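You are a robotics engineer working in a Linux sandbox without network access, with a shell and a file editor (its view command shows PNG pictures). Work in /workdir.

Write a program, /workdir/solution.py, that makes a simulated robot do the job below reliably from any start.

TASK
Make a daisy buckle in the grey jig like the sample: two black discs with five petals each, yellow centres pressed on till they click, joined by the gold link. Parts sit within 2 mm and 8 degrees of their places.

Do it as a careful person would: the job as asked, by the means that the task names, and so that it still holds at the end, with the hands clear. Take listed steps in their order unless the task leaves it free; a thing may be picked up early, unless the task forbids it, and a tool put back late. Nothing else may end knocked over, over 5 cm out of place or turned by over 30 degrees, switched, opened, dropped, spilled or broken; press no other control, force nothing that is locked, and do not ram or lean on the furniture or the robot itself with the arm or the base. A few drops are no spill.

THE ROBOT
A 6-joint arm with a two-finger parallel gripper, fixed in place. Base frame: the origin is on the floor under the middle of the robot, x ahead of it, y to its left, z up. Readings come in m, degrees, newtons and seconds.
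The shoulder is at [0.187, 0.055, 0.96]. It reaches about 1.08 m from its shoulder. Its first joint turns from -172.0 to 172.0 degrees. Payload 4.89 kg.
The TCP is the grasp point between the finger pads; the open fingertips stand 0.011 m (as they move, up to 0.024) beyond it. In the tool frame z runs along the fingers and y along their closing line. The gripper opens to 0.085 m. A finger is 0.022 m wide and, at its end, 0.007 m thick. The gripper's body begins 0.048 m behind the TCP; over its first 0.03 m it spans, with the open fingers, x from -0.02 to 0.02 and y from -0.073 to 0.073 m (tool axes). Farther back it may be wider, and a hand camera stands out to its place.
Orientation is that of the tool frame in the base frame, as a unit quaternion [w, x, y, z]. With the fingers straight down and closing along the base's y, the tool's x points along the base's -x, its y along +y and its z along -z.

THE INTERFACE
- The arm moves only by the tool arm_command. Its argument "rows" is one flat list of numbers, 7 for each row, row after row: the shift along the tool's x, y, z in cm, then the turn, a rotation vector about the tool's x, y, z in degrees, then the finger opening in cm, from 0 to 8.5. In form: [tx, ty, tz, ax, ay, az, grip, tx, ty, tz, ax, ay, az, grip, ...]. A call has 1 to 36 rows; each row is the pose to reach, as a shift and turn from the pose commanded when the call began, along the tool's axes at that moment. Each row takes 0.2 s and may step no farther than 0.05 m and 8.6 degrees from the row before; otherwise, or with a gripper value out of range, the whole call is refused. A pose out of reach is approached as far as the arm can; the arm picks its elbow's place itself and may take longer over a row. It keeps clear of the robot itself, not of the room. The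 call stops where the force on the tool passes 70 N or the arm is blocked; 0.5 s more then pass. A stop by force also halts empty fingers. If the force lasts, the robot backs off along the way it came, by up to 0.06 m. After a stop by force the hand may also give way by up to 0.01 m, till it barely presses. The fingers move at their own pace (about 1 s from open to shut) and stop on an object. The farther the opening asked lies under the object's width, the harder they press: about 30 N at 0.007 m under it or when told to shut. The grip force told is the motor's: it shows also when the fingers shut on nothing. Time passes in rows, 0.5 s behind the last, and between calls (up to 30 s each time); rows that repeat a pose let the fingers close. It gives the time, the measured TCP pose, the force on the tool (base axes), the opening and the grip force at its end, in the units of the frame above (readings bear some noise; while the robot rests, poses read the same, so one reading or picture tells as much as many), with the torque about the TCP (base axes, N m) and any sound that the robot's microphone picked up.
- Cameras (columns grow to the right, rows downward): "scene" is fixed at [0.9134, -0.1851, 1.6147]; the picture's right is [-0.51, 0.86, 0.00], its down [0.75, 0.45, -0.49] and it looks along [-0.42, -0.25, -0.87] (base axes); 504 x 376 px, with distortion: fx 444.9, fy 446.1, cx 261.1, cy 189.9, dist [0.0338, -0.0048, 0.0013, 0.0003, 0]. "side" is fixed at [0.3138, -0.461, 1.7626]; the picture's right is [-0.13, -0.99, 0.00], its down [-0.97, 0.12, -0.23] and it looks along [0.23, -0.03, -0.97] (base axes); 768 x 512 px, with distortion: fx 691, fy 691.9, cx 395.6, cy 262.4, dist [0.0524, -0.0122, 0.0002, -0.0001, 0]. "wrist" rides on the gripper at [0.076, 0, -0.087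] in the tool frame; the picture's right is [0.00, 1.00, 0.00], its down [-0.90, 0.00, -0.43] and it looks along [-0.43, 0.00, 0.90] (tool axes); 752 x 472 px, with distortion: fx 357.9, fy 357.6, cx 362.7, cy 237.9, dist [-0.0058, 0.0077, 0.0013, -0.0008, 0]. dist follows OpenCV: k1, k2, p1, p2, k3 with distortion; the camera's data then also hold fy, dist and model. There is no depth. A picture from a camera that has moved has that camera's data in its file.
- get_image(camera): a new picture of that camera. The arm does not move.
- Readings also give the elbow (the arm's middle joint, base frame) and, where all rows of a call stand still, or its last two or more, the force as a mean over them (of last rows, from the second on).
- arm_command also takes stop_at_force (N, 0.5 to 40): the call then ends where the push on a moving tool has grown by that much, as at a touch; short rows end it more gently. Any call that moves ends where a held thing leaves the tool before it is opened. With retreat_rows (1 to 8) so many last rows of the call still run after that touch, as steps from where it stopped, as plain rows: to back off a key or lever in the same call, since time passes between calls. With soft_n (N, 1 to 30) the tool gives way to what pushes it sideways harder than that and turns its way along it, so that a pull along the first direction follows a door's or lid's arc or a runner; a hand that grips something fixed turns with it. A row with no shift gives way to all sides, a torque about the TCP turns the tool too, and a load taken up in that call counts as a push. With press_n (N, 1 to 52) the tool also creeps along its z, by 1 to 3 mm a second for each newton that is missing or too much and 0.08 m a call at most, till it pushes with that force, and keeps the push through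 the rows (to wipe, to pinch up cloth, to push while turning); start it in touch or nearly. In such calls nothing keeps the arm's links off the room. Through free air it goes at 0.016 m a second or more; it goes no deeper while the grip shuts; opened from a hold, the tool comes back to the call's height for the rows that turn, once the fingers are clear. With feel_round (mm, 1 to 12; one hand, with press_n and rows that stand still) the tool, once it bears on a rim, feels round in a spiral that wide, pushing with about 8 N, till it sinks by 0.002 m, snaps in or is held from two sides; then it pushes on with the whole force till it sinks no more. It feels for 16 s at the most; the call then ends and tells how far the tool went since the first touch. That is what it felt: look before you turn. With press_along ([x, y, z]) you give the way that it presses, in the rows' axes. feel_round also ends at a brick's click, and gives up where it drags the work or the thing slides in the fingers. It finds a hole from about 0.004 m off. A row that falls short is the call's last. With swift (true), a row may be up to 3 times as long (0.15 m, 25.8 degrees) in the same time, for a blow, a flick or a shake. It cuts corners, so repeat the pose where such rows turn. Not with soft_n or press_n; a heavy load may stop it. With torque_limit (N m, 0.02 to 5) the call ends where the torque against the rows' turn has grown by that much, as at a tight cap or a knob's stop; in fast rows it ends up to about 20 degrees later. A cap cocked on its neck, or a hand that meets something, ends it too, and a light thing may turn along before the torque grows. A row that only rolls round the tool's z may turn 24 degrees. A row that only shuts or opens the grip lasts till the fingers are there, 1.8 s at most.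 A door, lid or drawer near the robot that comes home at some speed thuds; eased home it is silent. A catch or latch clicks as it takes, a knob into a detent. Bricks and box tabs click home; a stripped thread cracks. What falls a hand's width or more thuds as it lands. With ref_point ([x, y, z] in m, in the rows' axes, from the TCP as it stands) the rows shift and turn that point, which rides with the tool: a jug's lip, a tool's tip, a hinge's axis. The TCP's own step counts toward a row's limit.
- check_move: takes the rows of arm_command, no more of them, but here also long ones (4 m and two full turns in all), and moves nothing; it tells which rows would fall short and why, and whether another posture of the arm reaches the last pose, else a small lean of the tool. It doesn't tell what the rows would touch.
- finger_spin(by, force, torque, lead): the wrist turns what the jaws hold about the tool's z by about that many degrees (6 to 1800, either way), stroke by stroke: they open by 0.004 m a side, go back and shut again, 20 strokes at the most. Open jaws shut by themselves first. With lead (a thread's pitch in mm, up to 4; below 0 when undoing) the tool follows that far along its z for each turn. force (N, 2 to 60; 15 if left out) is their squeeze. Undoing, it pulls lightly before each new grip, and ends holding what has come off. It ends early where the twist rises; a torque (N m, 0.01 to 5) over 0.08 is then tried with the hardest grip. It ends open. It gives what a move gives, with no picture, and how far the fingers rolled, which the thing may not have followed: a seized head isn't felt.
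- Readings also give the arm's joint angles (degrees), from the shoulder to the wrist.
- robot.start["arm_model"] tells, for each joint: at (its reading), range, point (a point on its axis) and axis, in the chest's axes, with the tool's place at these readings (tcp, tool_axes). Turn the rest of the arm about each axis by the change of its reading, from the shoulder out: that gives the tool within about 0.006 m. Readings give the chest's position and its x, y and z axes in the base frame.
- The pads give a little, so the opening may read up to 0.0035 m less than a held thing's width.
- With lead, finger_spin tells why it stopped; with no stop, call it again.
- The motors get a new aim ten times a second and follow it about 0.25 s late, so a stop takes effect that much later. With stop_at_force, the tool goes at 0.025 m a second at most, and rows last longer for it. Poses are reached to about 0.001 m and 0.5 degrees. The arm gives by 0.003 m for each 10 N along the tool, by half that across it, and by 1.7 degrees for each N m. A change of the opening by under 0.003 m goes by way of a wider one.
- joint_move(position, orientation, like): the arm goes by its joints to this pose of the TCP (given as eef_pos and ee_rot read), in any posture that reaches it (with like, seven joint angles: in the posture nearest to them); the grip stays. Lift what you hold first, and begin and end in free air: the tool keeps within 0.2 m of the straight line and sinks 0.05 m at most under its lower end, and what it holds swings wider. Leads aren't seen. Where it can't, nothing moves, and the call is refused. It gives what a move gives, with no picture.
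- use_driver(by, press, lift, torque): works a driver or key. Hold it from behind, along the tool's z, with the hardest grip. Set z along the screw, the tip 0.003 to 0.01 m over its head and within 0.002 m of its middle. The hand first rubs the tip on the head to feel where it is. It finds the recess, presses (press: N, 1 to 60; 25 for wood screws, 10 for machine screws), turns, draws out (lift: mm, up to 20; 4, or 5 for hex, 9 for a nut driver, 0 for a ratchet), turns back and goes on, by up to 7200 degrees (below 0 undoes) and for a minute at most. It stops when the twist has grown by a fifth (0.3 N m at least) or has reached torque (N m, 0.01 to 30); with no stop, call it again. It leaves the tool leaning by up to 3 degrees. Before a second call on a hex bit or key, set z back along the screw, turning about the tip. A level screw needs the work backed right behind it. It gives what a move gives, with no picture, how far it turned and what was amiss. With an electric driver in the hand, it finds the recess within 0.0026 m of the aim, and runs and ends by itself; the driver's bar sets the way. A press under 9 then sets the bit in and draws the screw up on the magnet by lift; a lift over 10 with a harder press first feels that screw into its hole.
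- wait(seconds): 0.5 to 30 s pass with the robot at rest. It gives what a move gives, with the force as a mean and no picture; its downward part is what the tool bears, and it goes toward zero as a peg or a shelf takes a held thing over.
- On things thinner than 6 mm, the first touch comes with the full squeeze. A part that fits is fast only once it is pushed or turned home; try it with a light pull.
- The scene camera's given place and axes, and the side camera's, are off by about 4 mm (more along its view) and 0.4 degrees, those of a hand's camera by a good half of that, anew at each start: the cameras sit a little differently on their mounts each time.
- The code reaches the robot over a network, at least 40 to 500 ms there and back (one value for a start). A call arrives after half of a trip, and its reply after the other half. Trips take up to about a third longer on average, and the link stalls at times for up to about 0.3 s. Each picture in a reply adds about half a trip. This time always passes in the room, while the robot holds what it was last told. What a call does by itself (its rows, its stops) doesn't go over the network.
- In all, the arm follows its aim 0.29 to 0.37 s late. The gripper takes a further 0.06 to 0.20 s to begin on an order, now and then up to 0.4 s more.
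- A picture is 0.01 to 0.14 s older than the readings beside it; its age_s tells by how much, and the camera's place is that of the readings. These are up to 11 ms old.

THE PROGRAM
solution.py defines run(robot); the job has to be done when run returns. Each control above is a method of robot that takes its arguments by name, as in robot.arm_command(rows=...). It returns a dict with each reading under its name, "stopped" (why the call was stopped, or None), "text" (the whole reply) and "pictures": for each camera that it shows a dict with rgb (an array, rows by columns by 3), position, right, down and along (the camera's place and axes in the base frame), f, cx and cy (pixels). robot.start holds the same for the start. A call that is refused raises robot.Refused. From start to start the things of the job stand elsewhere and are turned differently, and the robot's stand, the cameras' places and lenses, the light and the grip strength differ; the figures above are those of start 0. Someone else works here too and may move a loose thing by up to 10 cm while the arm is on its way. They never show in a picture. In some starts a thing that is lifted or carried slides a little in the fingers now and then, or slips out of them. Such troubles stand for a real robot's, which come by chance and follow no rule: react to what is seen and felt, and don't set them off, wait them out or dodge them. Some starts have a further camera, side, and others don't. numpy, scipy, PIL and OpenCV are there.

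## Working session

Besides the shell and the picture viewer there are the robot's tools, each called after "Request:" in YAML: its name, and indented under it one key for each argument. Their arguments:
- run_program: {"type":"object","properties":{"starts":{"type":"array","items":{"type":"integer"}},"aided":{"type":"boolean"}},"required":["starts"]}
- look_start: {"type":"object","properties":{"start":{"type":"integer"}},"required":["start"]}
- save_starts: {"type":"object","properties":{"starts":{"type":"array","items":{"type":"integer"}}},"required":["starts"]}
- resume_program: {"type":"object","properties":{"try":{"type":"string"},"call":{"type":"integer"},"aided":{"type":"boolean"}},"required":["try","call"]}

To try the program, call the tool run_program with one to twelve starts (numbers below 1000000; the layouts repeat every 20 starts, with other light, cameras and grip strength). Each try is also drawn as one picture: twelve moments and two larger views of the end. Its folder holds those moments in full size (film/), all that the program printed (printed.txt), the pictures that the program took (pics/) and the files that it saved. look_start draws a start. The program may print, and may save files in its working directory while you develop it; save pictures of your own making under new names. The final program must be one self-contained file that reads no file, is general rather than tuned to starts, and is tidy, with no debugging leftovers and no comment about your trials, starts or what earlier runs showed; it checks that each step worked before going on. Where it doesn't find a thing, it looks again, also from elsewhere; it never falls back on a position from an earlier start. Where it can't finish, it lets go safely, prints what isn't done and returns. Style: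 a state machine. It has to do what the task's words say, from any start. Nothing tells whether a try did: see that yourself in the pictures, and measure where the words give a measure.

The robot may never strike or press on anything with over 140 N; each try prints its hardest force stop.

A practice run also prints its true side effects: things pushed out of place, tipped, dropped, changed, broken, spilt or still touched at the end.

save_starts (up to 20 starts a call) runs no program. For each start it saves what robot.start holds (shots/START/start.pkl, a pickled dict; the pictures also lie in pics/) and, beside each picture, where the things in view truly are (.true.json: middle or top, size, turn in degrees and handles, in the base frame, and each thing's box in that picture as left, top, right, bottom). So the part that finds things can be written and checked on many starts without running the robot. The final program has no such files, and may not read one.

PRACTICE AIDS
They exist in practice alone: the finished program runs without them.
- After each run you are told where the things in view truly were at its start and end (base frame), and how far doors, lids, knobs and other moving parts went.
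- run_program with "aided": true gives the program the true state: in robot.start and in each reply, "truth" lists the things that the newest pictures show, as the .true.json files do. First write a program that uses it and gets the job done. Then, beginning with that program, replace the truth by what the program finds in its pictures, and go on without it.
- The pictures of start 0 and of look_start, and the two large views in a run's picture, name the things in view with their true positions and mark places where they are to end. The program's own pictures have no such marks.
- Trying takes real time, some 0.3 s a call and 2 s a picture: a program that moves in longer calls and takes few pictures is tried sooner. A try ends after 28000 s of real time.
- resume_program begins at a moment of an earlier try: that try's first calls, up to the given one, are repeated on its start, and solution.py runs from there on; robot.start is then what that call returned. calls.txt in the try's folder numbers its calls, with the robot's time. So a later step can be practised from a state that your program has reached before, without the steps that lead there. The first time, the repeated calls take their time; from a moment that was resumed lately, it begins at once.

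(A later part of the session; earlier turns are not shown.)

Request:
run_program:
  starts: [143,145,148,153,155,156,158,159]

```text
start 143: the program ran to its end; ended at 790 s after 577 calls; force stops 0; side effects: none; picture: runs/020_start143/film.png
truly, at the start (base frame, m): black buckle disc middle [0.535, -0.546, 0.757], turned -10.0 degrees; white petal middle [0.475, -0.114, 0.755], turned -64.0 degrees; white petal middle [0.537, -0.166, 0.761], turned -7.0 degrees; white petal middle [0.483, -0.256, 0.755], turned -7.0 degrees; white petal middle [0.47, -0.316, 0.755], turned -21.0 degrees; white petal middle [0.589, -0.118, 0.761], turned 7.0 degrees; black buckle disc middle [0.632, -0.575, 0.757], turned -74.0 degrees; white petal middle [0.589, -0.166, 0.761], turned 2.0 degrees; white petal middle [0.589, -0.214, 0.761], turned 13.0 degrees; white petal middle [0.565, -0.311, 0.755], turned -14.0 degrees; white petal middle [0.567, -0.034, 0.755], turned -143.0 degrees; white petal middle [0.701, -0.175, 0.755], turned -84.0 degrees; gold link middle [0.554, -0.348, 0.754], turned -54.0 degrees; yellow daisy centre middle [0.627, -0.213, 0.762], turned -41.0 degrees; yellow daisy centre middle [0.608, -0.289, 0.762], turned 134.0 degrees
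truly, at the end (base frame, m): black buckle disc middle [0.634, -0.447, 0.765], turned 90.0 degrees; white petal middle [0.644, -0.381, 0.769], turned -54.0 degrees; white petal middle [0.624, -0.439, 0.769], turned 126.0 degrees; white petal middle [0.644, -0.439, 0.769], turned 54.0 degrees; white petal middle [0.651, -0.362, 0.769], turned 18.0 degrees; white petal middle [0.635, -0.47, 0.769], turned -89.0 degrees; black buckle disc middle [0.635, -0.372, 0.765], turned -90.0 degrees; white petal middle [0.619, -0.458, 0.769], turned -161.0 degrees; white petal middle [0.624, -0.38, 0.769], turned -125.0 degrees; white petal middle [0.619, -0.361, 0.769], turned 162.0 degrees; white petal middle [0.65, -0.458, 0.769], turned -17.0 degrees; white petal middle [0.634, -0.35, 0.769], turned 89.0 degrees; gold link middle [0.634, -0.41, 0.767], turned -90.0 degrees; yellow daisy centre middle [0.635, -0.367, 0.773], turned -41.0 degrees; yellow daisy centre middle [0.634, -0.453, 0.773], turned 123.0 degrees; rinse glass middle [0.788, -0.49, 0.796], turned 90.0 degrees
truly, parts that move: dial turns from 0 (shut) to 355 (open) degrees: 0 at the start, 0 to 0 on the way, 0 at the end
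d:0.79/0.6/0 p:0.96/0.4/1 p:0.97/0.5/1 p:0.96/0.3/1 p:0.98/0.6/0 p:0.97/0.4/0
[80] travel at 95
[81] inspect True centre upright 0.99 [ -7.87 196.69  12.  ] yaw -31 mark 0.0
[81] plan seat lean 0 cost 0.00 w 12.75 22.75 yaw -0.83 to [ 634.72 -366.76  797.2 ] -0.34
[82] pre seen 1.00 d 0.53 shows True centre upright 0.91 [ -7.36 196.85  12.  ] yaw -27 mark 0.0
[82] grip 12.20 want 12.75 err [ 0.16 -0.24  0.6 ] [-0.2  0.   0.1]
[83] hand seen 0.48 d [-0.45  0.05 -0.  ] yaw 0.0 w 12.2 centre upright 0.91 [ 0.43 42.69 37.  ] yaw -30 mark 0.0
[83] feel centre [0 0] from [-0.49 -0.33  6.6 ] to [-0.63 -0.3   1.6 ] None
  seats d:0.84/0.4/0 p:0.97/0.7/0 p:0.95/0.2/0 p:0.96/0.2/0 p:0.97/0.5/0 p:0.96/0.5/1 c:0.96/0.4/0
[84] STATE press
heard snap
[84] press -0.40 [-1.5  1.9 13.7] None True
  seats d:0.86/0.3/1 p:0.95/0.7/0 p:0.96/0.2/0 p:0.95/0.2/0 p:0.97/0.4/1 p:0.95/0.5/1 c:0.89/0.1/0
[86] inspect True centre upright 0.95 [-26.84 120.83  12.  ] yaw 165 mark 0.0
[86] plan seat lean 0 cost 0.19 w 12.75 22.75 yaw 14.81 to [ 634.33 -453.01  797.2 ] 0.02
[87] pre seen 1.00 d 0.57 shows True centre upright 0.88 [-26.31 121.02  12.  ] yaw 173 mark 0.0
[87] grip 13.00 want 12.75 err [ 0.14 -0.88 -0.1 ] [-0.2 -0.3 -0.4]
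[88] hand seen 0.52 d [-0.69  0.35  0.  ] yaw 0.0 w 13.0 centre upright 0.84 [  0.22 -42.81  37.4 ] yaw 157 mark 0.0
[88] feel centre [0 0] from [1.   0.79 6.8 ] to [0.31 0.28 2.3 ] None
  seats d:0.80/0.6/0 p:0.94/0.3/1 p:0.93/0.4/1 p:0.97/0.3/1 p:0.95/0.6/0 p:0.95/0.4/1 c:0.86/0.2/0
[89] STATE press
heard snap
[89] press -0.20 [-2.2  2.5 12.4] None True
  seats d:0.80/0.6/0 p:0.96/0.3/1 p:0.96/0.4/1 p:0.97/0.3/1 p:0.96/0.6/0 p:0.95/0.4/0 c:0.80/0.1/0
[91] inspect True link upright 0.79 [-80.78  61.18   4.5 ] yaw -54 mark 1.0
[91] plan seat lean 0 cost 0.59 w 12.80 22.80 yaw -54.31 to [ 634.27 -409.87  788.7 ] -90.08
[92] pre seen 1.00 d 0.09 shows True link upright 0.86 [-80.71  61.12   4.5 ] yaw -54 mark 1.0
[92] grip 13.10 want 12.80 err [ 0.58 -0.03 -0.1 ] [ 0.2 -1.3 -0.8]
[93] hand seen 0.64 d [ 0.26 -0.22 -0.  ] yaw -0.6 w 13.1 link upright 0.84 [-0.93 -0.09 31.7 ] yaw -91 mark 0.6
[93] feel link [0 0] from [-0.1  -0.18  9.9 ] to [-0.1   0.22  0.3 ] 1
  seats l:0.90/0.5/0 d:0.84/0.1/1 p:0.95/0.8/0 p:0.97/0.3/1 p:0.97/0.2/1 p:0.96/0.3/2 p:0.94/0.4/1 c:0.94/0.1/0 d:0.76/0.7/0 p:0.97/0.3/1 p:0.97/0.2/1 p:0.97/0.4/1 p:0.96/0.6/0 p:0.97/0.4/1 c:0.81/0.2/0
[96] STATE finish
[96] STATE report
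The buckle is assembled.
END setbacks 3 transfers 22 pictures 96

start 145: the program ran to its end; ended at 715 s after 510 calls; force stops 0; side effects: none; picture: runs/020_start145/film.png
truly, at the start (base frame, m): black buckle disc middle [0.574, -0.549, 0.757], turned 36.0 degrees; white petal middle [0.597, -0.039, 0.755], turned -125.0 degrees; white petal middle [0.573, -0.134, 0.761], turned 31.0 degrees; white petal middle [0.568, -0.184, 0.761], turned 170.0 degrees; white petal middle [0.557, -0.272, 0.761], turned -108.0 degrees; white petal middle [0.679, -0.026, 0.755], turned -1.0 degrees; black buckle disc middle [0.681, -0.575, 0.757], turned -74.0 degrees; white petal middle [0.612, -0.17, 0.761], turned 151.0 degrees; white petal middle [0.653, -0.214, 0.761], turned 100.0 degrees; white petal middle [0.617, -0.292, 0.755], turned -30.0 degrees; white petal middle [0.775, -0.072, 0.755], turned -12.0 degrees; white petal middle [0.742, -0.104, 0.755], turned 93.0 degrees; gold link middle [0.605, -0.455, 0.754], turned -156.0 degrees; yellow daisy centre middle [0.745, -0.197, 0.756], turned 137.0 degrees; yellow daisy centre middle [0.704, -0.236, 0.762], turned 147.0 degrees
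truly, at the end (base frame, m): black buckle disc middle [0.685, -0.448, 0.765], turned 90.0 degrees; white petal middle [0.701, -0.362, 0.769], turned 18.0 degrees; white petal middle [0.668, -0.459, 0.769], turned -161.0 degrees; white petal middle [0.675, -0.439, 0.769], turned 126.0 degrees; white petal middle [0.675, -0.381, 0.769], turned -126.0 degrees; white petal middle [0.7, -0.458, 0.769], turned -18.0 degrees; black buckle disc middle [0.685, -0.373, 0.765], turned -90.0 degrees; white petal middle [0.668, -0.362, 0.769], turned 162.0 degrees; white petal middle [0.684, -0.471, 0.769], turned -90.0 degrees; white petal middle [0.694, -0.439, 0.769], turned 54.0 degrees; white petal middle [0.694, -0.381, 0.769], turned -54.0 degrees; white petal middle [0.684, -0.35, 0.769], turned 89.0 degrees; gold link middle [0.685, -0.41, 0.767], turned -88.0 degrees; yellow daisy centre middle [0.685, -0.367, 0.773], turned 120.0 degrees; yellow daisy centre middle [0.685, -0.453, 0.773], turned 147.0 degrees; rinse glass middle [0.838, -0.49, 0.796], turned 90.0 degrees
truly, parts that move: dial turns from 0 (shut) to 355 (open) degrees: 0 at the start, 0 to 0 on the way, 0 at the end
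  seats d:0.80/0.5/0 p:0.95/0.8/0 p:0.96/0.5/1 p:0.97/0.6/0 p:0.97/0.3/0 p:0.96/0.5/1
[70] inspect True centre upright 0.98 [ 18.99 173.63  12.  ] yaw 121 mark 0.0
[70] plan seat lean 0 cost 0.00 w 12.75 22.75 yaw 0.65 to [ 684.8  -452.77  797.2 ] -0.00
[71] pre seen 1.00 d 0.32 shows True centre upright 0.91 [ 19.29 173.76  12.  ] yaw 125 mark 0.0
[71] grip 12.80 want 12.75 err [-0.93  0.19  0.5 ] [ 0.1 -0.4  0.4]
[72] hand seen 0.52 d [-0.63  0.22  0.  ] yaw 0.0 w 12.8 centre upright 0.82 [  0.12 -43.16  37.3 ] yaw 117 mark 0.0
[72] feel centre [0 0] from [0.16 0.24 6.6 ] to [-0.03  0.81  1.7 ] None
  seats d:0.78/0.5/0 p:0.97/0.7/0 p:0.91/0.5/1 p:0.97/0.5/1 p:0.96/0.3/1 p:0.98/0.3/1 c:0.85/0.5/0
[73] travel at 130
[74] inspect True centre upright 0.98 [ 60.02 212.79   6.  ] yaw -14 mark 0.0
[74] plan seat lean 0 cost 0.47 w 12.75 22.75 yaw 16.40 to [ 684.95 -366.97  797.2 ] -0.34
[75] pre seen 1.00 d 0.19 shows True centre upright 0.82 [ 59.88 212.92   6.  ] yaw -7 mark 0.0
[75] grip 12.90 want 12.75 err [0.04 0.13 0.3 ] [ 0.7 -0.5 -0.3]
[76] hand seen 0.54 d [-0.42  0.34 -0.  ] yaw 0.0 w 12.9 centre upright 0.88 [ 0.01 42.31 37.3 ] yaw -27 mark 0.0
[76] feel centre [0 0] from [-0.38  0.03  6.8 ] to [-0.74  0.05  1.3 ] None
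  seats d:0.86/0.4/0 p:0.95/0.7/1 p:0.97/0.4/0 p:0.96/0.7/0 p:0.96/0.3/2 p:0.96/0.5/0 c:0.87/0.3/0
[77] STATE press
heard snap
[77] press -0.20 [-1.9  2.1 12.6] None True
  seats d:0.84/0.5/0 p:0.97/0.6/1 p:0.96/0.5/0 p:0.95/0.7/1 p:0.94/0.4/2 p:0.97/0.5/0 c:0.87/0.2/0
[78] STATE press
heard snap
[78] press -0.10 [-2.4  2.2 12.6] None True
  seats d:0.77/0.5/1 p:0.96/0.6/1 p:0.97/0.5/2 p:0.96/0.3/1 p:0.97/0.2/0 p:0.95/0.4/0 c:0.82/0.2/0
[80] inspect True link upright 0.79 [-79.82 -45.65   4.5 ] yaw 24 mark 1.0
[80] plan seat lean 0 cost 0.00 w 12.80 22.80 yaw -156.37 to [ 684.87 -410.07  788.7 ] -88.44
[81] pre seen 1.00 d 0.28 shows True link upright 0.79 [-79.96 -45.41   4.5 ] yaw 24 mark 1.0
[81] grip 12.90 want 12.80 err [-0.12 -0.23  0.  ] [ 0.2 -0.6 -0.6]
[82] hand seen 0.64 d [0.05 0.25 0.  ] yaw -0.8 w 12.9 link upright 0.77 [-0.17 -0.36 31.7 ] yaw 91 mark 0.7
[82] feel link [0 0] from [0.08 0.25 9.8 ] to [-0.12  0.46  0.4 ] 1
  seats l:0.87/0.6/0 d:0.76/0.4/1 p:0.96/0.8/0 p:0.97/0.4/1 p:0.94/0.8/0 p:0.94/0.3/3 p:0.97/0.6/1 c:0.84/0.2/0 d:0.78/0.6/1 p:0.96/0.5/1 p:0.97/0.6/2 p:0.96/0.3/2 p:0.97/0.3/0 p:0.94/0.6/0 c:0.86/0.2/0
[85] STATE finish
[85] STATE report
The buckle is assembled.
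END setbacks 0 transfers 17 pictures 85

start 148: the program ran to its end; ended at 1238 s after 732 calls; force stops 0; side effects: none; picture: runs/020_start148/film.png
truly, at the start (base frame, m): black buckle disc middle [0.521, -0.691, 0.757], turned -67.0 degrees; white petal middle [0.625, -0.121, 0.755], turned 0.0 degrees; white petal middle [0.482, -0.276, 0.755], turned 150.0 degrees; white petal middle [0.532, -0.365, 0.761], turned 10.0 degrees; white petal middle [0.459, -0.368, 0.755], turned -119.0 degrees; white petal middle [0.535, -0.211, 0.755], turned 142.0 degrees; black buckle disc middle [0.618, -0.718, 0.757], turned -77.0 degrees; white petal middle [0.584, -0.317, 0.761], turned 2.0 degrees; white petal middle [0.569, -0.368, 0.761], turned 113.0 degrees; white petal middle [0.584, -0.413, 0.761], turned 11.0 degrees; white petal middle [0.604, -0.162, 0.755], turned -50.0 degrees; white petal middle [0.626, -0.309, 0.761], turned -166.0 degrees; gold link middle [0.522, -0.563, 0.754], turned -12.0 degrees; yellow daisy centre middle [0.607, -0.364, 0.762], turned 60.0 degrees; yellow daisy centre middle [0.634, -0.461, 0.756], turned 77.0 degrees
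truly, at the end (base frame, m): black buckle disc middle [0.636, -0.598, 0.765], turned 90.0 degrees; white petal middle [0.651, -0.512, 0.769], turned 17.0 degrees; white petal middle [0.626, -0.589, 0.769], turned 126.0 degrees; white petal middle [0.619, -0.608, 0.769], turned -162.0 degrees; white petal middle [0.635, -0.62, 0.769], turned -90.0 degrees; white petal middle [0.618, -0.512, 0.769], turned 161.0 degrees; black buckle disc middle [0.635, -0.523, 0.765], turned -90.0 degrees; white petal middle [0.646, -0.589, 0.769], turned 53.0 degrees; white petal middle [0.635, -0.5, 0.769], turned 89.0 degrees; white petal middle [0.644, -0.531, 0.769], turned -54.0 degrees; white petal middle [0.651, -0.608, 0.769], turned -18.0 degrees; white petal middle [0.625, -0.531, 0.769], turned -126.0 degrees; gold link middle [0.635, -0.56, 0.767], turned -86.0 degrees; yellow daisy centre middle [0.635, -0.517, 0.773], turned 59.0 degrees; yellow daisy centre middle [0.636, -0.603, 0.773], turned -52.0 degrees; dial middle [0.755, -0.745, 0.798], turned to 0.0 degrees (shut 0.0, open 355.0)
truly, parts that move: dial turns from 0 (shut) to 355 (open) degrees: 0 at the start, 0 to 0 on the way, 0 at the end
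d 0.88 [-135.5    73.27    5.9 ] yaw -55 mark 1.0
[108] grip 12.60 want 12.75 err [ 0.74 -0.08 -0.33] [ 0.2 -0.3  0.4]
[108] STATE roll
[108] down None [-0.19 -0.32 -1.05] 12.60
[109] inspect True centre side 0.70 [-130.39   71.97    6.38] yaw 123 mark 0.0
[113] again centre side 0.68 [-130.79   71.76    6.38] yaw -55 mark 0.5
[113] again centre side 0.68 [-130.79   71.76    6.38] yaw -55 mark 0.0
[113] again centre side 0.68 [-130.79   71.76    6.38] yaw -55 mark 0.0
[113] again centre side 0.68 [-130.79   71.76    6.38] yaw -55 mark 0.0
[113] plan roll lean 0 cost 2.75 w 12.75 19.75 yaw 34.76 to [ 515.79 -480.06  772.14] 34.76
[114] pre seen 1.00 d 0.87 shows True centre side 0.82 [-131.62   71.5     6.38] yaw -56 mark 0.0
[114] grip 12.40 want 12.75 err [0.52 0.03 0.2 ] [ 0.1 -1.1  0.1]
[114] STATE roll
[114] down 1 [-0.01 -0.33 -1.31] 12.40
[115] inspect True centre upright 0.97 [-127.61   73.29    6.  ] yaw 42 mark 0.0
[115] plan seat lean 0 cost 0.00 w 12.75 22.75 yaw 12.48 to [ 635.55 -602.74  797.2 ] -0.45
[116] pre seen 1.00 d 0.62 shows True centre upright 0.93 [-127.02   73.48    6.  ] yaw 45 mark 0.0
[116] grip 13.00 want 12.75 err [-0.51  0.11  0.  ] [ 0.1 -1.   0.5]
[117] hand seen 0.52 d [-0.93  0.29 -0.  ] yaw 0.0 w 13.0 centre upright 0.89 [  1.49 -43.37  37.7 ] yaw 27 mark 0.0
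[117] feel centre [0 0] from [-0.44  0.01  6.7 ] to [-0.28 -0.2   2.7 ] None
  seats d:0.88/0.5/1 p:0.95/0.4/0 p:0.95/0.5/0 p:0.94/0.3/0 p:0.97/0.2/0 p:0.97/0.2/0 c:0.90/0.3/0
[118] STATE press
heard snap
[118] press -0.10 [-1.4  2.7 12.7] None True
  seats d:0.85/0.6/1 p:0.97/0.5/1 p:0.97/0.5/0 p:0.95/0.3/0 p:0.98/0.2/0 p:0.96/0.1/1 c:0.82/0.0/0
[120] inspect True link upright 0.67 [-112.9    -2.77    4.5 ] yaw -12 mark 1.0
[120] plan seat lean 0 cost 0.00 w 12.80 22.80 yaw -12.18 to [ 635.51 -560.01  788.7 ] -86.15
[121] pre seen 1.00 d 0.41 shows True link upright 0.80 [-112.78   -3.17    4.5 ] yaw -12 mark 1.0
[121] grip 12.80 want 12.80 err [ 0.18 -0.43 -0.1 ] [ 0.1 -0.1 -1. ]
[122] hand seen 0.61 d [-0.17  0.27 -0.  ] yaw 0.2 w 12.8 link upright 0.81 [ 0.38 -0.67 31.1 ] yaw -86 mark -0.4
[122] feel link [0 0] from [-0.12 -0.69  9.8 ] to [ 0.08 -0.61  0.2 ] 1
  seats l:0.94/0.4/0 d:0.80/0.4/1 p:0.94/0.8/1 p:0.95/0.5/1 p:0.95/0.9/1 p:0.97/0.3/2 p:0.94/0.3/1 c:0.93/0.2/0 d:0.81/0.6/1 p:0.94/0.4/0 p:0.96/0.4/0 p:0.95/0.4/1 p:0.97/0.2/0 p:0.98/0.1/0 c:0.93/0.0/0
[125] STATE finish
[125] STATE report
The buckle is assembled.
END setbacks 2 transfers 25 pictures 125

start 153: the program ran to its end; ended at 1032 s after 636 calls; force stops 0; side effects: none; picture: runs/020_start153/film.png
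truly, at the start (base frame, m): black buckle disc middle [0.602, -0.569, 0.757], turned 95.0 degrees; white petal middle [0.535, -0.106, 0.755], turned -106.0 degrees; white petal middle [0.587, -0.166, 0.761], turned -7.0 degrees; white petal middle [0.587, -0.214, 0.761], turned 10.0 degrees; white petal middle [0.579, -0.338, 0.755], turned 115.0 degrees; white petal middle [0.667, -0.021, 0.755], turned 77.0 degrees; black buckle disc middle [0.687, -0.58, 0.757], turned -70.0 degrees; white petal middle [0.626, -0.138, 0.761], turned 122.0 degrees; white petal middle [0.639, -0.214, 0.761], turned 13.0 degrees; white petal middle [0.639, -0.262, 0.761], turned 11.0 degrees; white petal middle [0.702, -0.076, 0.755], turned -170.0 degrees; white petal middle [0.754, -0.153, 0.755], turned -4.0 degrees; gold link middle [0.583, -0.393, 0.754], turned 79.0 degrees; yellow daisy centre middle [0.692, -0.214, 0.762], turned 90.0 degrees; yellow daisy centre middle [0.658, -0.3, 0.756], turned 48.0 degrees; petal tile middle [0.64, -0.19, 0.753], turned -88.0 degrees
truly, at the end (base frame, m): black buckle disc middle [0.685, -0.448, 0.765], turned 90.0 degrees; white petal middle [0.702, -0.458, 0.769], turned -18.0 degrees; white petal middle [0.669, -0.459, 0.769], turned -161.0 degrees; white petal middle [0.675, -0.38, 0.769], turned -126.0 degrees; white petal middle [0.695, -0.44, 0.769], turned 54.0 degrees; white petal middle [0.701, -0.361, 0.769], turned 16.0 degrees; black buckle disc middle [0.685, -0.372, 0.765], turned -91.0 degrees; white petal middle [0.669, -0.36, 0.769], turned 161.0 degrees; white petal middle [0.685, -0.349, 0.769], turned 89.0 degrees; white petal middle [0.675, -0.44, 0.769], turned 127.0 degrees; white petal middle [0.685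, -0.47, 0.769], turned -89.0 degrees; white petal middle [0.694, -0.38, 0.769], turned -55.0 degrees; gold link middle [0.684, -0.41, 0.767], turned 91.0 degrees; yellow daisy centre middle [0.685, -0.453, 0.773], turned 87.0 degrees; yellow daisy centre middle [0.685, -0.366, 0.773], turned -13.0 degrees; rinse glass middle [0.838, -0.49, 0.796], turned 90.0 degrees
truly, parts that move: dial turns from 0 (shut) to 355 (open) degrees: 0 at the start, 0 to 0 on the way, 0 at the end
0.0
[109] again centre side 0.85 [-122.86  -68.45    6.38] yaw 83 mark 0.0
[109] again centre side 0.85 [-122.86  -68.45    6.38] yaw 83 mark 0.0
[109] again centre side 0.85 [-122.86  -68.45    6.38] yaw 83 mark 0.9
[109] again centre side 0.85 [-122.86  -68.45    6.38] yaw 83 mark 0.0
[109] plan roll lean 0 cost 3.08 w 12.75 19.75 yaw 172.54 to [ 550.09 -483.3   772.14] -157.46
[110] pre seen 1.00 d 0.25 shows True centre side 0.62 [-122.78  -68.21    6.38] yaw 89 mark 0.0
[110] grip 12.30 want 12.75 err [ 0.03 -0.26  0.  ] [-0.1  0.3  0.2]
[110] STATE roll
[110] down 1 [-0.62 -0.49  0.21] 12.30
[111] inspect True centre upright 0.82 [-126.38  -70.01    6.  ] yaw -137 mark 0.0
[111] plan seat lean 0 cost 0.00 w 12.75 22.75 yaw 13.09 to [ 685.54 -366.06  797.2 ] -0.95
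[112] pre seen 1.00 d 0.32 shows True centre upright 0.87 [-126.12  -70.19    6.  ] yaw -128 mark 0.0
[112] grip 12.40 want 12.75 err [-0.02 -0.    0.  ] [-0.2  0.3  0.2]
[113] hand seen 0.50 d [-0.51 -0.11  0.  ] yaw 0.0 w 12.4 centre upright 0.87 [ 1.17 43.12 37.4 ] yaw -147 mark 0.0
[113] feel centre [0 0] from [0.26 0.08 6.3 ] to [-0.24  0.01  1.1 ] None
  seats d:0.77/0.7/1 p:0.97/0.2/0 p:0.98/0.4/2 p:0.93/0.6/1 p:0.94/0.2/0 p:0.95/0.5/1 c:0.93/0.3/0
[114] STATE press
heard snap
[114] press -0.20 [ 0.2  1.5 14.2] None True
  seats d:0.81/0.5/1 p:0.97/0.2/0 p:0.94/0.4/1 p:0.96/0.6/1 p:0.96/0.2/1 p:0.96/0.5/1 c:0.85/0.1/0
[115] STATE press
heard snap
[115] press -0.30 [-2.5  3.2 13. ] None True
  seats d:0.90/0.5/1 p:0.98/0.7/0 p:0.95/0.2/0 p:0.96/0.6/1 p:0.94/0.5/1 p:0.94/0.5/2 c:0.90/0.2/0
[117] inspect True link upright 0.71 [-102.06   16.47    4.5 ] yaw -101 mark 1.0
[117] plan seat lean 0 cost 0.00 w 12.80 22.80 yaw -100.63 to [ 684.69 -409.67  788.7 ] -89.30
[118] pre seen 1.00 d 0.13 shows True link upright 0.83 [-102.18   16.51    4.5 ] yaw -101 mark 0.5
[118] grip 12.70 want 12.80 err [-0.44  0.42  0.1 ] [ 0.5 -0.4 -0.1]
[119] hand seen 0.61 d [-0.22  0.15  0.  ] yaw -0.1 w 12.7 link upright 0.79 [-0.34 -0.7  31.2 ] yaw -89 mark 0.9
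[119] feel link [0 0] from [ 0.04 -0.7   9.9 ] to [ 0.05 -0.5   6.7 ] 1
[119] feel link [0.8 0. ] from [ 0.25 -0.5   9.6 ] to [ 0.14 -0.7   0.4 ] 1
  seats l:0.86/0.4/0 d:0.79/0.4/2 p:0.97/0.4/1 p:0.97/0.5/0 p:0.97/0.6/1 p:0.96/0.3/1 p:0.96/0.5/2 c:0.82/0.0/0 d:0.80/0.4/2 p:0.98/0.8/1 p:0.95/0.3/0 p:0.97/0.7/1 p:0.95/0.5/1 p:0.94/0.6/2 c:0.90/0.2/0
[122] STATE finish
[122] STATE report
The buckle is assembled.
END setbacks 0 transfers 23 pictures 122

start 155: the program ran to its end; ended at 578 s after 423 calls; force stops 0; side effects: none; picture: runs/020_start155/film.png
truly, at the start (base frame, m): black buckle disc middle [0.565, -0.635, 0.757], turned -43.0 degrees; white petal middle [0.692, -0.134, 0.755], turned -81.0 degrees; white petal middle [0.559, -0.304, 0.761], turned 139.0 degrees; white petal middle [0.524, -0.457, 0.755], turned 6.0 degrees; white petal middle [0.587, -0.412, 0.761], turned 18.0 degrees; white petal middle [0.627, -0.25, 0.761], turned -139.0 degrees; black buckle disc middle [0.681, -0.728, 0.757], turned -93.0 degrees; white petal middle [0.659, -0.291, 0.761], turned 23.0 degrees; white petal middle [0.639, -0.364, 0.761], turned 13.0 degrees; white petal middle [0.65, -0.448, 0.755], turned -167.0 degrees; white petal middle [0.69, -0.199, 0.755], turned -126.0 degrees; white petal middle [0.753, -0.239, 0.755], turned 87.0 degrees; gold link middle [0.582, -0.475, 0.754], turned -33.0 degrees; yellow daisy centre middle [0.751, -0.39, 0.756], turned 148.0 degrees; yellow daisy centre middle [0.692, -0.412, 0.762], turned 90.0 degrees; petal tile middle [0.64, -0.34, 0.753], turned -88.0 degrees
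truly, at the end (base frame, m): black buckle disc middle [0.685, -0.522, 0.765], turned -90.0 degrees; white petal middle [0.692, -0.134, 0.755], turned -81.0 degrees; white petal middle [0.559, -0.304, 0.761], turned 139.0 degrees; white petal middle [0.524, -0.457, 0.755], turned 6.0 degrees; white petal middle [0.587, -0.412, 0.761], turned 18.0 degrees; white petal middle [0.627, -0.25, 0.761], turned -139.0 degrees; black buckle disc middle [0.671, -0.528, 0.776], turned -94.0 degrees; white petal middle [0.659, -0.291, 0.761], turned 23.0 degrees; white petal middle [0.639, -0.364, 0.761], turned 13.0 degrees; white petal middle [0.65, -0.448, 0.755], turned -167.0 degrees; white petal middle [0.69, -0.199, 0.755], turned -126.0 degrees; white petal middle [0.753, -0.239, 0.755], turned 87.0 degrees; gold link middle [0.582, -0.475, 0.754], turned -33.0 degrees; yellow daisy centre middle [0.751, -0.39, 0.756], turned 148.0 degrees; yellow daisy centre middle [0.692, -0.412, 0.762], turned 90.0 degrees; dial middle [0.805, -0.745, 0.798], turned to 0.0 degrees (shut 0.0, open 355.0)
truly, parts that move: dial turns from 0 (shut) to 355 (open) degrees: 0 at the start, 0 to 0 on the way, 0 at the end
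7, 148), ('c', 0.83, 66, 169), ('p', 0.81, 7, 425), ('p', 0.8, -35, 112), ('p', 0.76, 69, 322), ('p', 0.75, -131, 256), ('p', 0.7, -59, 309), ('p', 0.69, -47, 195), ('p', 0.69, -27, 269), ('c', 0.64, -98, 81), ('p', 0.56, -99, 148), ('d', 0.54, 0, 43), ('p', 0.54, 0, 80), ('c', 0.35, 125, -199)]
[43] STATE survey
[50] loose [('c', 0.85, 7, 148), ('c', 0.84, 66, 170), ('p', 0.81, -162, 102), ('p', 0.8, -127, 255), ('p', 0.75, 9, 427), ('p', 0.74, 7, 361), ('p', 0.74, -34, 112), ('p', 0.72, -58, 310), ('p', 0.7, -98, 148), ('p', 0.64, 141, -186), ('p', 0.64, 70, 322), ('c', 0.63, -100, 82), ('p', 0.61, -25, 269), ('p', 0.58, -37, 7), ('p', 0.48, -45, 197)]
[52] STATE survey
[59] loose [('c', 0.86, 7, 148), ('c', 0.84, 66, 170), ('p', 0.82, 8, 426), ('p', 0.79, 5, 360), ('p', 0.77, -35, 113), ('p', 0.73, -130, 254), ('p', 0.72, -163, 103), ('p', 0.72, -59, 310), ('p', 0.7, -46, 196), ('p', 0.7, -26, 268), ('p', 0.68, 70, 322), ('p', 0.66, -99, 147), ('d', 0.55, -1, 42), ('p', 0.51, -37, 10), ('l', 0.47, -102, 83)]
[61] STATE survey
[68] loose [('c', 0.86, 7, 148), ('c', 0.84, 66, 170), ('p', 0.81, 5, 361), ('p', 0.81, 7, 425), ('p', 0.75, -34, 112), ('p', 0.74, -130, 255), ('p', 0.72, -26, 268), ('p', 0.72, -59, 311), ('p', 0.7, -46, 196), ('p', 0.7, 70, 320), ('p', 0.69, -163, 102), ('c', 0.68, -108, 88), ('p', 0.66, -99, 147), ('d', 0.55, -1, 43)]
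[70] STATE survey
[76] loose [('c', 0.86, 7, 148), ('p', 0.85, 5, 361), ('c', 0.84, 66, 170), ('p', 0.82, 7, 425), ('p', 0.8, -35, 112), ('p', 0.77, 69, 322), ('p', 0.75, -131, 256), ('p', 0.7, -27, 269), ('p', 0.69, -59, 309), ('p', 0.68, -47, 195), ('c', 0.64, -97, 81), ('p', 0.56, -99, 148), ('d', 0.53, 0, 43)]
[78] STATE survey
[85] loose [('c', 0.86, 7, 148), ('c', 0.84, 66, 170), ('p', 0.81, -162, 103), ('p', 0.79, -127, 256), ('p', 0.76, 6, 361), ('p', 0.75, 9, 427), ('p', 0.73, -34, 112), ('p', 0.71, -57, 311), ('p', 0.69, -98, 148), ('p', 0.65, 142, -186), ('p', 0.59, -25, 269), ('p', 0.58, 70, 322), ('p', 0.56, -37, 8), ('p', 0.49, -45, 197)]
[87] STATE survey
[94] loose [('c', 0.85, 7, 148), ('c', 0.84, 66, 170), ('p', 0.82, 8, 426), ('p', 0.79, 5, 360), ('p', 0.78, -35, 113), ('p', 0.73, -130, 254), ('p', 0.73, -163, 103), ('p', 0.72, -26, 268), ('p', 0.71, -59, 310), ('p', 0.7, -46, 196), ('p', 0.7, 70, 322), ('p', 0.68, -99, 147), ('c', 0.68, -100, 83), ('d', 0.53, -2, 43)]
[96] STATE finish
[96] STATE report
Not done: 2 x disc, 10 x petal, 2 x centre, 1 x link
END setbacks 5 transfers 5 pictures 96

start 156: the program ran to its end; ended at 993 s after 710 calls; force stops 0; side effects: none; picture: runs/020_start156/film.png
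truly, at the start (base frame, m): black buckle disc middle [0.444, -0.776, 0.757], turned 173.0 degrees; white petal middle [0.427, -0.245, 0.755], turned -51.0 degrees; white petal middle [0.487, -0.266, 0.761], turned -7.0 degrees; white petal middle [0.428, -0.305, 0.755], turned 128.0 degrees; white petal middle [0.476, -0.427, 0.755], turned 75.0 degrees; white petal middle [0.527, -0.202, 0.761], turned -118.0 degrees; black buckle disc middle [0.56, -0.665, 0.757], turned 58.0 degrees; white petal middle [0.52, -0.265, 0.761], turned -56.0 degrees; white petal middle [0.539, -0.314, 0.761], turned 13.0 degrees; white petal middle [0.512, -0.367, 0.761], turned -126.0 degrees; white petal middle [0.572, -0.2, 0.761], turned -64.0 degrees; white petal middle [0.655, -0.312, 0.755], turned 44.0 degrees; gold link middle [0.458, -0.486, 0.754], turned 67.0 degrees; yellow daisy centre middle [0.609, -0.292, 0.762], turned -145.0 degrees; yellow daisy centre middle [0.633, -0.351, 0.756], turned -95.0 degrees; gift box lid middle [0.715, -0.025, 0.756], turned 76.0 degrees
truly, at the end (base frame, m): black buckle disc middle [0.585, -0.472, 0.765], turned -90.0 degrees; white petal middle [0.602, -0.558, 0.769], turned -18.0 degrees; white petal middle [0.569, -0.558, 0.769], turned -162.0 degrees; white petal middle [0.569, -0.461, 0.769], turned 162.0 degrees; white petal middle [0.601, -0.461, 0.769], turned 17.0 degrees; white petal middle [0.595, -0.48, 0.769], turned -54.0 degrees; black buckle disc middle [0.585, -0.547, 0.765], turned 90.0 degrees; white petal middle [0.585, -0.449, 0.769], turned 90.0 degrees; white petal middle [0.585, -0.569, 0.769], turned -90.0 degrees; white petal middle [0.575, -0.48, 0.769], turned -126.0 degrees; white petal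 middle [0.576, -0.539, 0.769], turned 126.0 degrees; white petal middle [0.595, -0.539, 0.769], turned 55.0 degrees; gold link middle [0.585, -0.509, 0.767], turned -90.0 degrees; yellow daisy centre middle [0.585, -0.467, 0.773], turned -144.0 degrees; yellow daisy centre middle [0.585, -0.553, 0.773], turned 7.0 degrees; dial middle [0.705, -0.695, 0.798], turned to 0.0 degrees (shut 0.0, open 355.0)
truly, parts that move: dial turns from 0 (shut) to 355 (open) degrees: 0 at the start, 0 to 0 on the way, 0 at the end
0.92/0.6/2 c:0.87/0.0/0 d:0.92/0.6/1 p:0.96/0.2/0 p:0.96/0.4/1 p:0.95/0.6/1 p:0.96/0.3/0 p:0.93/0.3/2 c:0.83/0.0/0
[135] inspect True link upright 0.77 [-91.54  94.64   4.5 ] yaw -1 mark 1.0
[135] plan seat lean -7 cost 1.11 w 12.80 22.80 yaw -1.13 to [ 585.57 -506.04  789.86] -89.65
[136] pre seen 1.00 d 0.24 shows True link upright 0.83 [-91.32  94.75   4.5 ] yaw -1 mark 1.0
[136] grip 13.00 want 12.80 err [0.03 0.18 0.24] [-0.3  0.4 -0.6]
[137] hand seen 0.65 d [ 0.84 -0.01 -0.11] yaw -0.0 w 13.0 link upright 0.52 [ 0.49  1.28 31.31] yaw -89 mark 1.0
[137] feel link [0 0] from [ 0.37 -0.14  9.61] to [ 0.07 -0.54  1.11] 1
[137] feel link [0.8 0. ] from [ 1.07 -0.05  9.41] to [ 0.98 -0.25  1.31] 1
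[137] feel link [-0.8  0. ] from [-0.82  0.06  9.51] to [-0.42  0.06  7.81] 1
[137] feel link [0.  0.8] from [-0.23 -0.04  9.71] to [-0.62  0.46  1.21] 1
[137] feel link [-0.  -0.8] from [ 0.17 -1.44  9.61] to [-0.13 -1.34  1.31] 1
[137] feel link [0.9 0.9] from [0.48 0.76 9.51] to [0.28 0.56 8.01] 1
[137] feel link [-0.9 -0.9] from [-1.03 -0.94 10.01] to [-0.53 -1.14  7.91] 1
[137] feel link [-0.9  0.9] from [-1.02  0.46  9.81] to [-0.82  0.47  8.01] 1
[137] feel link [ 0.9 -0.9] from [ 0.87 -1.24 10.01] to [ 0.77 -1.14  1.41] 1
[137] feel link [1.7 0. ] from [ 1.67 -1.05  9.61] to [ 1.74 -0.82  7.4 ] 1
[137] feel link [-1.7  0. ] from [-1.73 -0.03  9.61] to [-1.82 -0.03  8.91] 1
[137] feel link [0.  1.7] from [-0.02  1.36  9.71] to [0.38 1.16 8.01] 1
[137] feel link [-0.  -1.7] from [ 0.36 -2.14 10.01] to [ 0.46 -2.14  8.81] 1
Setback: the link does not go into its place
[137] STATE recover
[137] STATE set_down
[137] down 1 [-0.22  0.23  1.26] 13.00
[138] inspect True link upright 0.74 [-103.92   56.24    4.5 ] yaw 60 mark 1.0
[138] plan seat lean 0 cost 1.82 w 12.80 22.80 yaw 59.58 to [ 585.59 -508.97  788.7 ] 90.35
[139] pre seen 1.00 d 0.44 shows True link upright 0.91 [-104.19   56.58    4.5 ] yaw 59 mark 1.0
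[139] grip 13.10 want 12.80 err [-0.22  0.44  0.3 ] [ 0.3 -0.2  0.4]
[140] hand seen 0.64 d [-0.01 -0.12  0.  ] yaw 0.1 w 13.1 link upright 0.74 [ 0.61  0.7  31.4 ] yaw 90 mark 1.0
[140] feel link [0 0] from [-0.11  0.06 10.  ] to [0.49 0.55 0.2 ] 1
  seats l:0.92/0.7/0 d:0.84/0.5/1 p:0.96/0.5/0 p:0.93/0.2/0 p:0.97/0.6/1 p:0.96/0.4/0 p:0.92/0.5/2 c:0.90/0.0/0 d:0.78/0.5/1 p:0.93/0.4/0 p:0.95/0.3/1 p:0.95/0.9/2 p:0.94/0.4/1 p:0.94/0.6/3 c:0.89/0.2/0
[143] STATE finish
[143] STATE report
The buckle is assembled.
END setbacks 4 transfers 23 pictures 143

start 158: the program ran to its end; ended at 933 s after 602 calls; force stops 0; side effects: none; picture: runs/020_start158/film.png
truly, at the start (base frame, m): black buckle disc middle [0.425, -0.533, 0.757], turned 9.0 degrees; white petal middle [0.381, -0.12, 0.755], turned -31.0 degrees; white petal middle [0.376, -0.236, 0.755], turned -166.0 degrees; white petal middle [0.432, -0.224, 0.761], turned 13.0 degrees; white petal middle [0.434, -0.272, 0.761], turned 21.0 degrees; white petal middle [0.587, -0.039, 0.755], turned -171.0 degrees; black buckle disc middle [0.524, -0.567, 0.757], turned -63.0 degrees; white petal middle [0.49, -0.185, 0.761], turned 140.0 degrees; white petal middle [0.483, -0.221, 0.761], turned 16.0 degrees; white petal middle [0.493, -0.294, 0.761], turned -160.0 degrees; white petal middle [0.545, -0.045, 0.755], turned -11.0 degrees; white petal middle [0.571, -0.156, 0.755], turned 94.0 degrees; gold link middle [0.44, -0.396, 0.754], turned -122.0 degrees; yellow daisy centre middle [0.608, -0.204, 0.756], turned 179.0 degrees; yellow daisy centre middle [0.611, -0.236, 0.756], turned -109.0 degrees; bead jar lid middle [0.65, -0.302, 0.816], turned 82.0 degrees
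truly, at the end (base frame, m): black buckle disc middle [0.535, -0.372, 0.765], turned -90.0 degrees; white petal middle [0.519, -0.361, 0.769], turned 161.0 degrees; white petal middle [0.551, -0.361, 0.769], turned 17.0 degrees; white petal middle [0.525, -0.38, 0.769], turned -127.0 degrees; white petal middle [0.525, -0.439, 0.769], turned 127.0 degrees; white petal middle [0.545, -0.38, 0.769], turned -55.0 degrees; black buckle disc middle [0.535, -0.448, 0.765], turned 90.0 degrees; white petal middle [0.518, -0.458, 0.769], turned -162.0 degrees; white petal middle [0.535, -0.47, 0.769], turned -90.0 degrees; white petal middle [0.545, -0.44, 0.769], turned 54.0 degrees; white petal middle [0.551, -0.458, 0.769], turned -17.0 degrees; white petal middle [0.535, -0.35, 0.769], turned 90.0 degrees; gold link middle [0.535, -0.41, 0.767], turned -95.0 degrees; yellow daisy centre middle [0.535, -0.366, 0.773], turned 179.0 degrees; yellow daisy centre middle [0.535, -0.453, 0.773], turned -95.0 degrees; dial middle [0.655, -0.595, 0.798], turned to 0.0 degrees (shut 0.0, open 355.0)
truly, parts that move: dial turns from 0 (shut) to 355 (open) degrees: 0 at the start, 0 to 0 on the way, 0 at the end
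l at 95
[85] inspect True centre upright 0.99 [ 76.26 173.98   6.  ] yaw 135 mark 0.0
[85] plan seat lean 0 cost 4.66 w 12.75 22.75 yaw -44.83 to [ 534.9  -452.54  797.2 ] -29.52
[85] travel at 130
[86] pre seen 1.00 d 0.35 shows True centre upright 0.85 [ 76.48 173.71   6.  ] yaw 134 mark 0.0
[86] grip 12.70 want 12.75 err [-0.28  0.23  0.1 ] [ 0.1 -0.4  0.2]
[86] travel at 130
[87] hand seen 0.52 d [-0.62  0.56 -0.  ] yaw 0.0 w 12.7 centre upright 0.87 [  0.97 -42.48  38.  ] yaw 150 mark 0.0
[87] feel centre [0 0] from [0.46 0.21 6.9 ] to [0.29 0.02 1.9 ] None
  seats d:0.93/0.3/0 p:0.96/0.2/0 p:0.94/0.6/0 p:0.94/0.4/0 p:0.94/0.5/1 p:0.95/0.3/1 c:0.88/0.4/0
[88] travel at 95
[89] inspect True centre upright 0.99 [ 73.13 206.1    6.  ] yaw -180 mark 0.0
[89] plan seat lean 0 cost 4.24 w 12.75 22.75 yaw 0.01 to [ 536.11 -365.93  797.2 ] 0.24
[89] travel at 130
[90] pre seen 1.00 d 0.51 shows True centre upright 0.83 [ 73.63 206.21   6.  ] yaw -177 mark 0.0
[90] grip 12.80 want 12.75 err [-0.95 -0.19  0.4 ] [0.3 0.3 0.2]
[90] travel at 130
[91] hand seen 0.52 d [-0.52  0.42 -0.  ] yaw 0.0 w 12.8 centre upright 0.84 [ 1.85 43.77 37.2 ] yaw 172 mark 0.0
[91] feel centre [0 0] from [0.31 0.02 7.3 ] to [0.36 0.12 1.7 ] None
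  seats d:0.77/0.9/0 p:0.97/0.4/1 p:0.95/0.1/1 p:0.95/0.3/1 p:0.96/0.2/1 p:0.93/0.4/2 c:0.92/0.4/0
[92] STATE press
heard snap
[92] press -0.20 [-2.4  1.9 14.6] None True
  seats d:0.84/0.7/1 p:0.96/0.2/1 p:0.95/0.2/1 p:0.96/0.4/1 p:0.95/0.2/1 p:0.92/0.4/2 c:0.96/0.0/0
[93] STATE press
heard snap
[93] press -0.20 [-1.7  2.3 13.1] None True
  seats d:0.92/0.4/1 p:0.96/0.1/1 p:0.93/0.6/0 p:0.96/0.5/0 p:0.95/0.5/1 p:0.96/0.4/1 c:0.90/0.1/0
[95] inspect True link upright 0.77 [-95.46  13.22   4.5 ] yaw 58 mark 1.0
[95] plan seat lean 0 cost 0.00 w 12.80 22.80 yaw 58.11 to [ 535.44 -409.52  788.7 ] 85.41
[96] pre seen 1.00 d 0.58 shows True link upright 0.85 [-94.9   13.37   4.5 ] yaw 58 mark 1.0
[96] grip 12.70 want 12.80 err [ 0.14 -0.91  0.2 ] [-0.1 -0.2  0.4]
[97] hand seen 0.61 d [-0.53 -0.2  -0.  ] yaw 0.6 w 12.7 link upright 0.78 [ 1.05  0.29 31.4 ] yaw 86 mark 1.0
[97] feel link [0 0] from [-0.4   0.31 10.  ] to [-0.64  0.42  0.2 ] None
  seats l:0.90/0.5/0 d:0.74/0.6/1 p:0.97/0.2/1 p:0.96/0.3/1 p:0.96/0.4/1 p:0.97/0.3/1 p:0.92/0.5/2 c:0.94/0.1/0 d:0.78/0.3/1 p:0.97/0.3/1 p:0.94/0.8/1 p:0.95/0.6/1 p:0.94/0.6/0 p:0.95/0.6/1 c:0.88/0.1/0
[100] STATE finish
[100] STATE report
The buckle is assembled.
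END setbacks 1 transfers 21 pictures 100

start 159: the program ran to its end; ended at 777 s after 557 calls; force stops 0; side effects: none; picture: runs/020_start159/film.png
truly, at the start (base frame, m): black buckle disc middle [0.472, -0.543, 0.757], turned -42.0 degrees; white petal middle [0.491, -0.021, 0.755], turned 60.0 degrees; white petal middle [0.537, -0.166, 0.761], turned -7.0 degrees; white petal middle [0.501, -0.225, 0.755], turned -87.0 degrees; white petal middle [0.506, -0.333, 0.755], turned -24.0 degrees; white petal middle [0.49, -0.061, 0.755], turned -90.0 degrees; black buckle disc middle [0.61, -0.576, 0.757], turned -86.0 degrees; white petal middle [0.589, -0.166, 0.761], turned 2.0 degrees; white petal middle [0.606, -0.217, 0.761], turned -49.0 degrees; white petal middle [0.604, -0.288, 0.761], turned 70.0 degrees; white petal middle [0.712, -0.047, 0.755], turned 8.0 degrees; white petal middle [0.702, -0.133, 0.755], turned -159.0 degrees; gold link middle [0.485, -0.43, 0.754], turned 42.0 degrees; yellow daisy centre middle [0.642, -0.214, 0.762], turned 90.0 degrees; yellow daisy centre middle [0.736, -0.369, 0.756], turned -97.0 degrees
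truly, at the end (base frame, m): black buckle disc middle [0.636, -0.447, 0.765], turned 90.0 degrees; white petal middle [0.635, -0.35, 0.769], turned 89.0 degrees; white petal middle [0.62, -0.458, 0.769], turned -161.0 degrees; white petal middle [0.618, -0.361, 0.769], turned 162.0 degrees; white petal middle [0.645, -0.381, 0.769], turned -56.0 degrees; white petal middle [0.636, -0.469, 0.769], turned -89.0 degrees; black buckle disc middle [0.634, -0.372, 0.765], turned -90.0 degrees; white petal middle [0.625, -0.381, 0.769], turned -128.0 degrees; white petal middle [0.625, -0.439, 0.769], turned 127.0 degrees; white petal middle [0.646, -0.439, 0.769], turned 53.0 degrees; white petal middle [0.651, -0.362, 0.769], turned 18.0 degrees; white petal middle [0.651, -0.458, 0.769], turned -19.0 degrees; gold link middle [0.636, -0.41, 0.767], turned 95.0 degrees; yellow daisy centre middle [0.634, -0.367, 0.773], turned 103.0 degrees; yellow daisy centre middle [0.636, -0.453, 0.773], turned -150.0 degrees; rinse glass middle [0.788, -0.49, 0.796], turned 90.0 degrees
truly, parts that move: dial turns from 0 (shut) to 355 (open) degrees: 0 at the start, 0 to 0 on the way, 0 at the end
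ht 0.99 [  6.9  195.89  12.  ] yaw 46 mark 0.0
[84] plan seat lean 0 cost 0.00 w 12.75 22.75 yaw -14.13 to [ 635.43 -366.5   797.2 ] -0.91
[85] pre seen 1.00 d 0.38 shows True centre upright 0.90 [  7.19 196.13  12.  ] yaw 51 mark 0.0
[85] grip 12.60 want 12.75 err [-0.07  0.37 -0.1 ] [ 0.6 -0.1  0.3]
[86] hand seen 0.50 d [-0.9   0.29  0.  ] yaw 0.0 w 12.6 centre upright 0.83 [ 0.54 44.98 37.2 ] yaw 56 mark 0.0
[86] feel centre [0 0] from [-0.6  0.5  7.1] to [-0.55  0.42  2.1 ] None
  seats d:0.78/0.5/0 p:0.96/0.2/1 p:0.96/0.6/0 p:0.94/0.5/0 p:0.97/0.2/0 p:0.97/0.3/2 c:0.91/0.1/0
[87] STATE press
heard snap
[87] press -0.30 [-1.9  2.2 12.8] None True
  seats d:0.84/0.3/0 p:0.97/0.2/1 p:0.96/0.5/1 p:0.94/0.6/1 p:0.97/0.2/1 p:0.95/0.3/1 c:0.87/0.1/0
[89] inspect True link upright 0.71 [-149.65  -19.45    4.5 ] yaw 43 mark 1.0
[90] inspect True centre upright 0.98 [100.37  40.94   6.  ] yaw 146 mark 0.0
[90] plan seat lean 0 cost 7.79 w 12.75 22.75 yaw 55.67 to [ 635.7  -452.75  797.2 ] 31.54
[90] travel at 130
[91] pre seen 1.00 d 0.71 shows True centre upright 0.87 [100.72  41.56   6.  ] yaw 154 mark 0.0
[91] grip 12.80 want 12.75 err [-0.54  0.02  0.3 ] [ 0.4 -0.5 -0.6]
[91] travel at 130
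[92] hand seen 0.52 d [-0.58  0.02  0.  ] yaw 0.0 w 12.8 centre upright 0.80 [  1.66 -42.57  37.4 ] yaw 125 mark 0.0
[92] feel centre [0 0] from [0.97 0.39 6.7 ] to [0.81 0.14 1.3 ] None
  seats d:0.84/0.8/0 p:0.94/0.4/1 p:0.91/0.4/1 p:0.97/0.2/0 p:0.94/0.3/2 p:0.90/0.3/1 c:0.86/0.3/0
[93] STATE press
heard snap
[93] press -0.20 [-1.9  2.5 14.8] None True
  seats d:0.84/0.6/1 p:0.94/0.5/1 p:0.97/0.6/1 p:0.95/0.1/0 p:0.95/0.3/1 p:0.97/0.4/1 c:0.85/0.2/0
[95] inspect True link upright 0.70 [-149.45  -19.65    4.5 ] yaw -138 mark 1.0
[95] plan seat lean 0 cost 0.00 w 12.80 22.80 yaw -137.63 to [ 635.36 -410.03  788.7 ] -85.13
[96] pre seen 1.00 d 0.36 shows True link upright 0.77 [-149.8   -19.64    4.5 ] yaw -138 mark 1.0
[96] grip 12.80 want 12.80 err [ 0.08  0.1  -0.3 ] [ 0.2  0.4 -0.2]
[97] hand seen 0.61 d [-0.54  0.2  -0.  ] yaw 0.1 w 12.8 link upright 0.73 [ 0.57 -0.7  31.3 ] yaw -85 mark 0.7
[97] feel link [0 0] from [-0.61 -0.02  9.9 ] to [-0.2   0.11  0.4 ] None
  seats l:0.89/0.6/0 d:0.86/0.3/0 p:0.97/0.2/1 p:0.96/0.4/0 p:0.96/0.5/0 p:0.96/0.3/0 p:0.95/0.3/2 c:0.84/0.1/0 d:0.73/0.3/1 p:0.94/0.8/2 p:0.96/0.8/2 p:0.95/0.4/1 p:0.96/0.3/2 p:0.93/0.4/0 c:0.78/0.4/0
[100] STATE finish
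[100] STATE report
The buckle is assembled.
END setbacks 2 transfers 19 pictures 100
```

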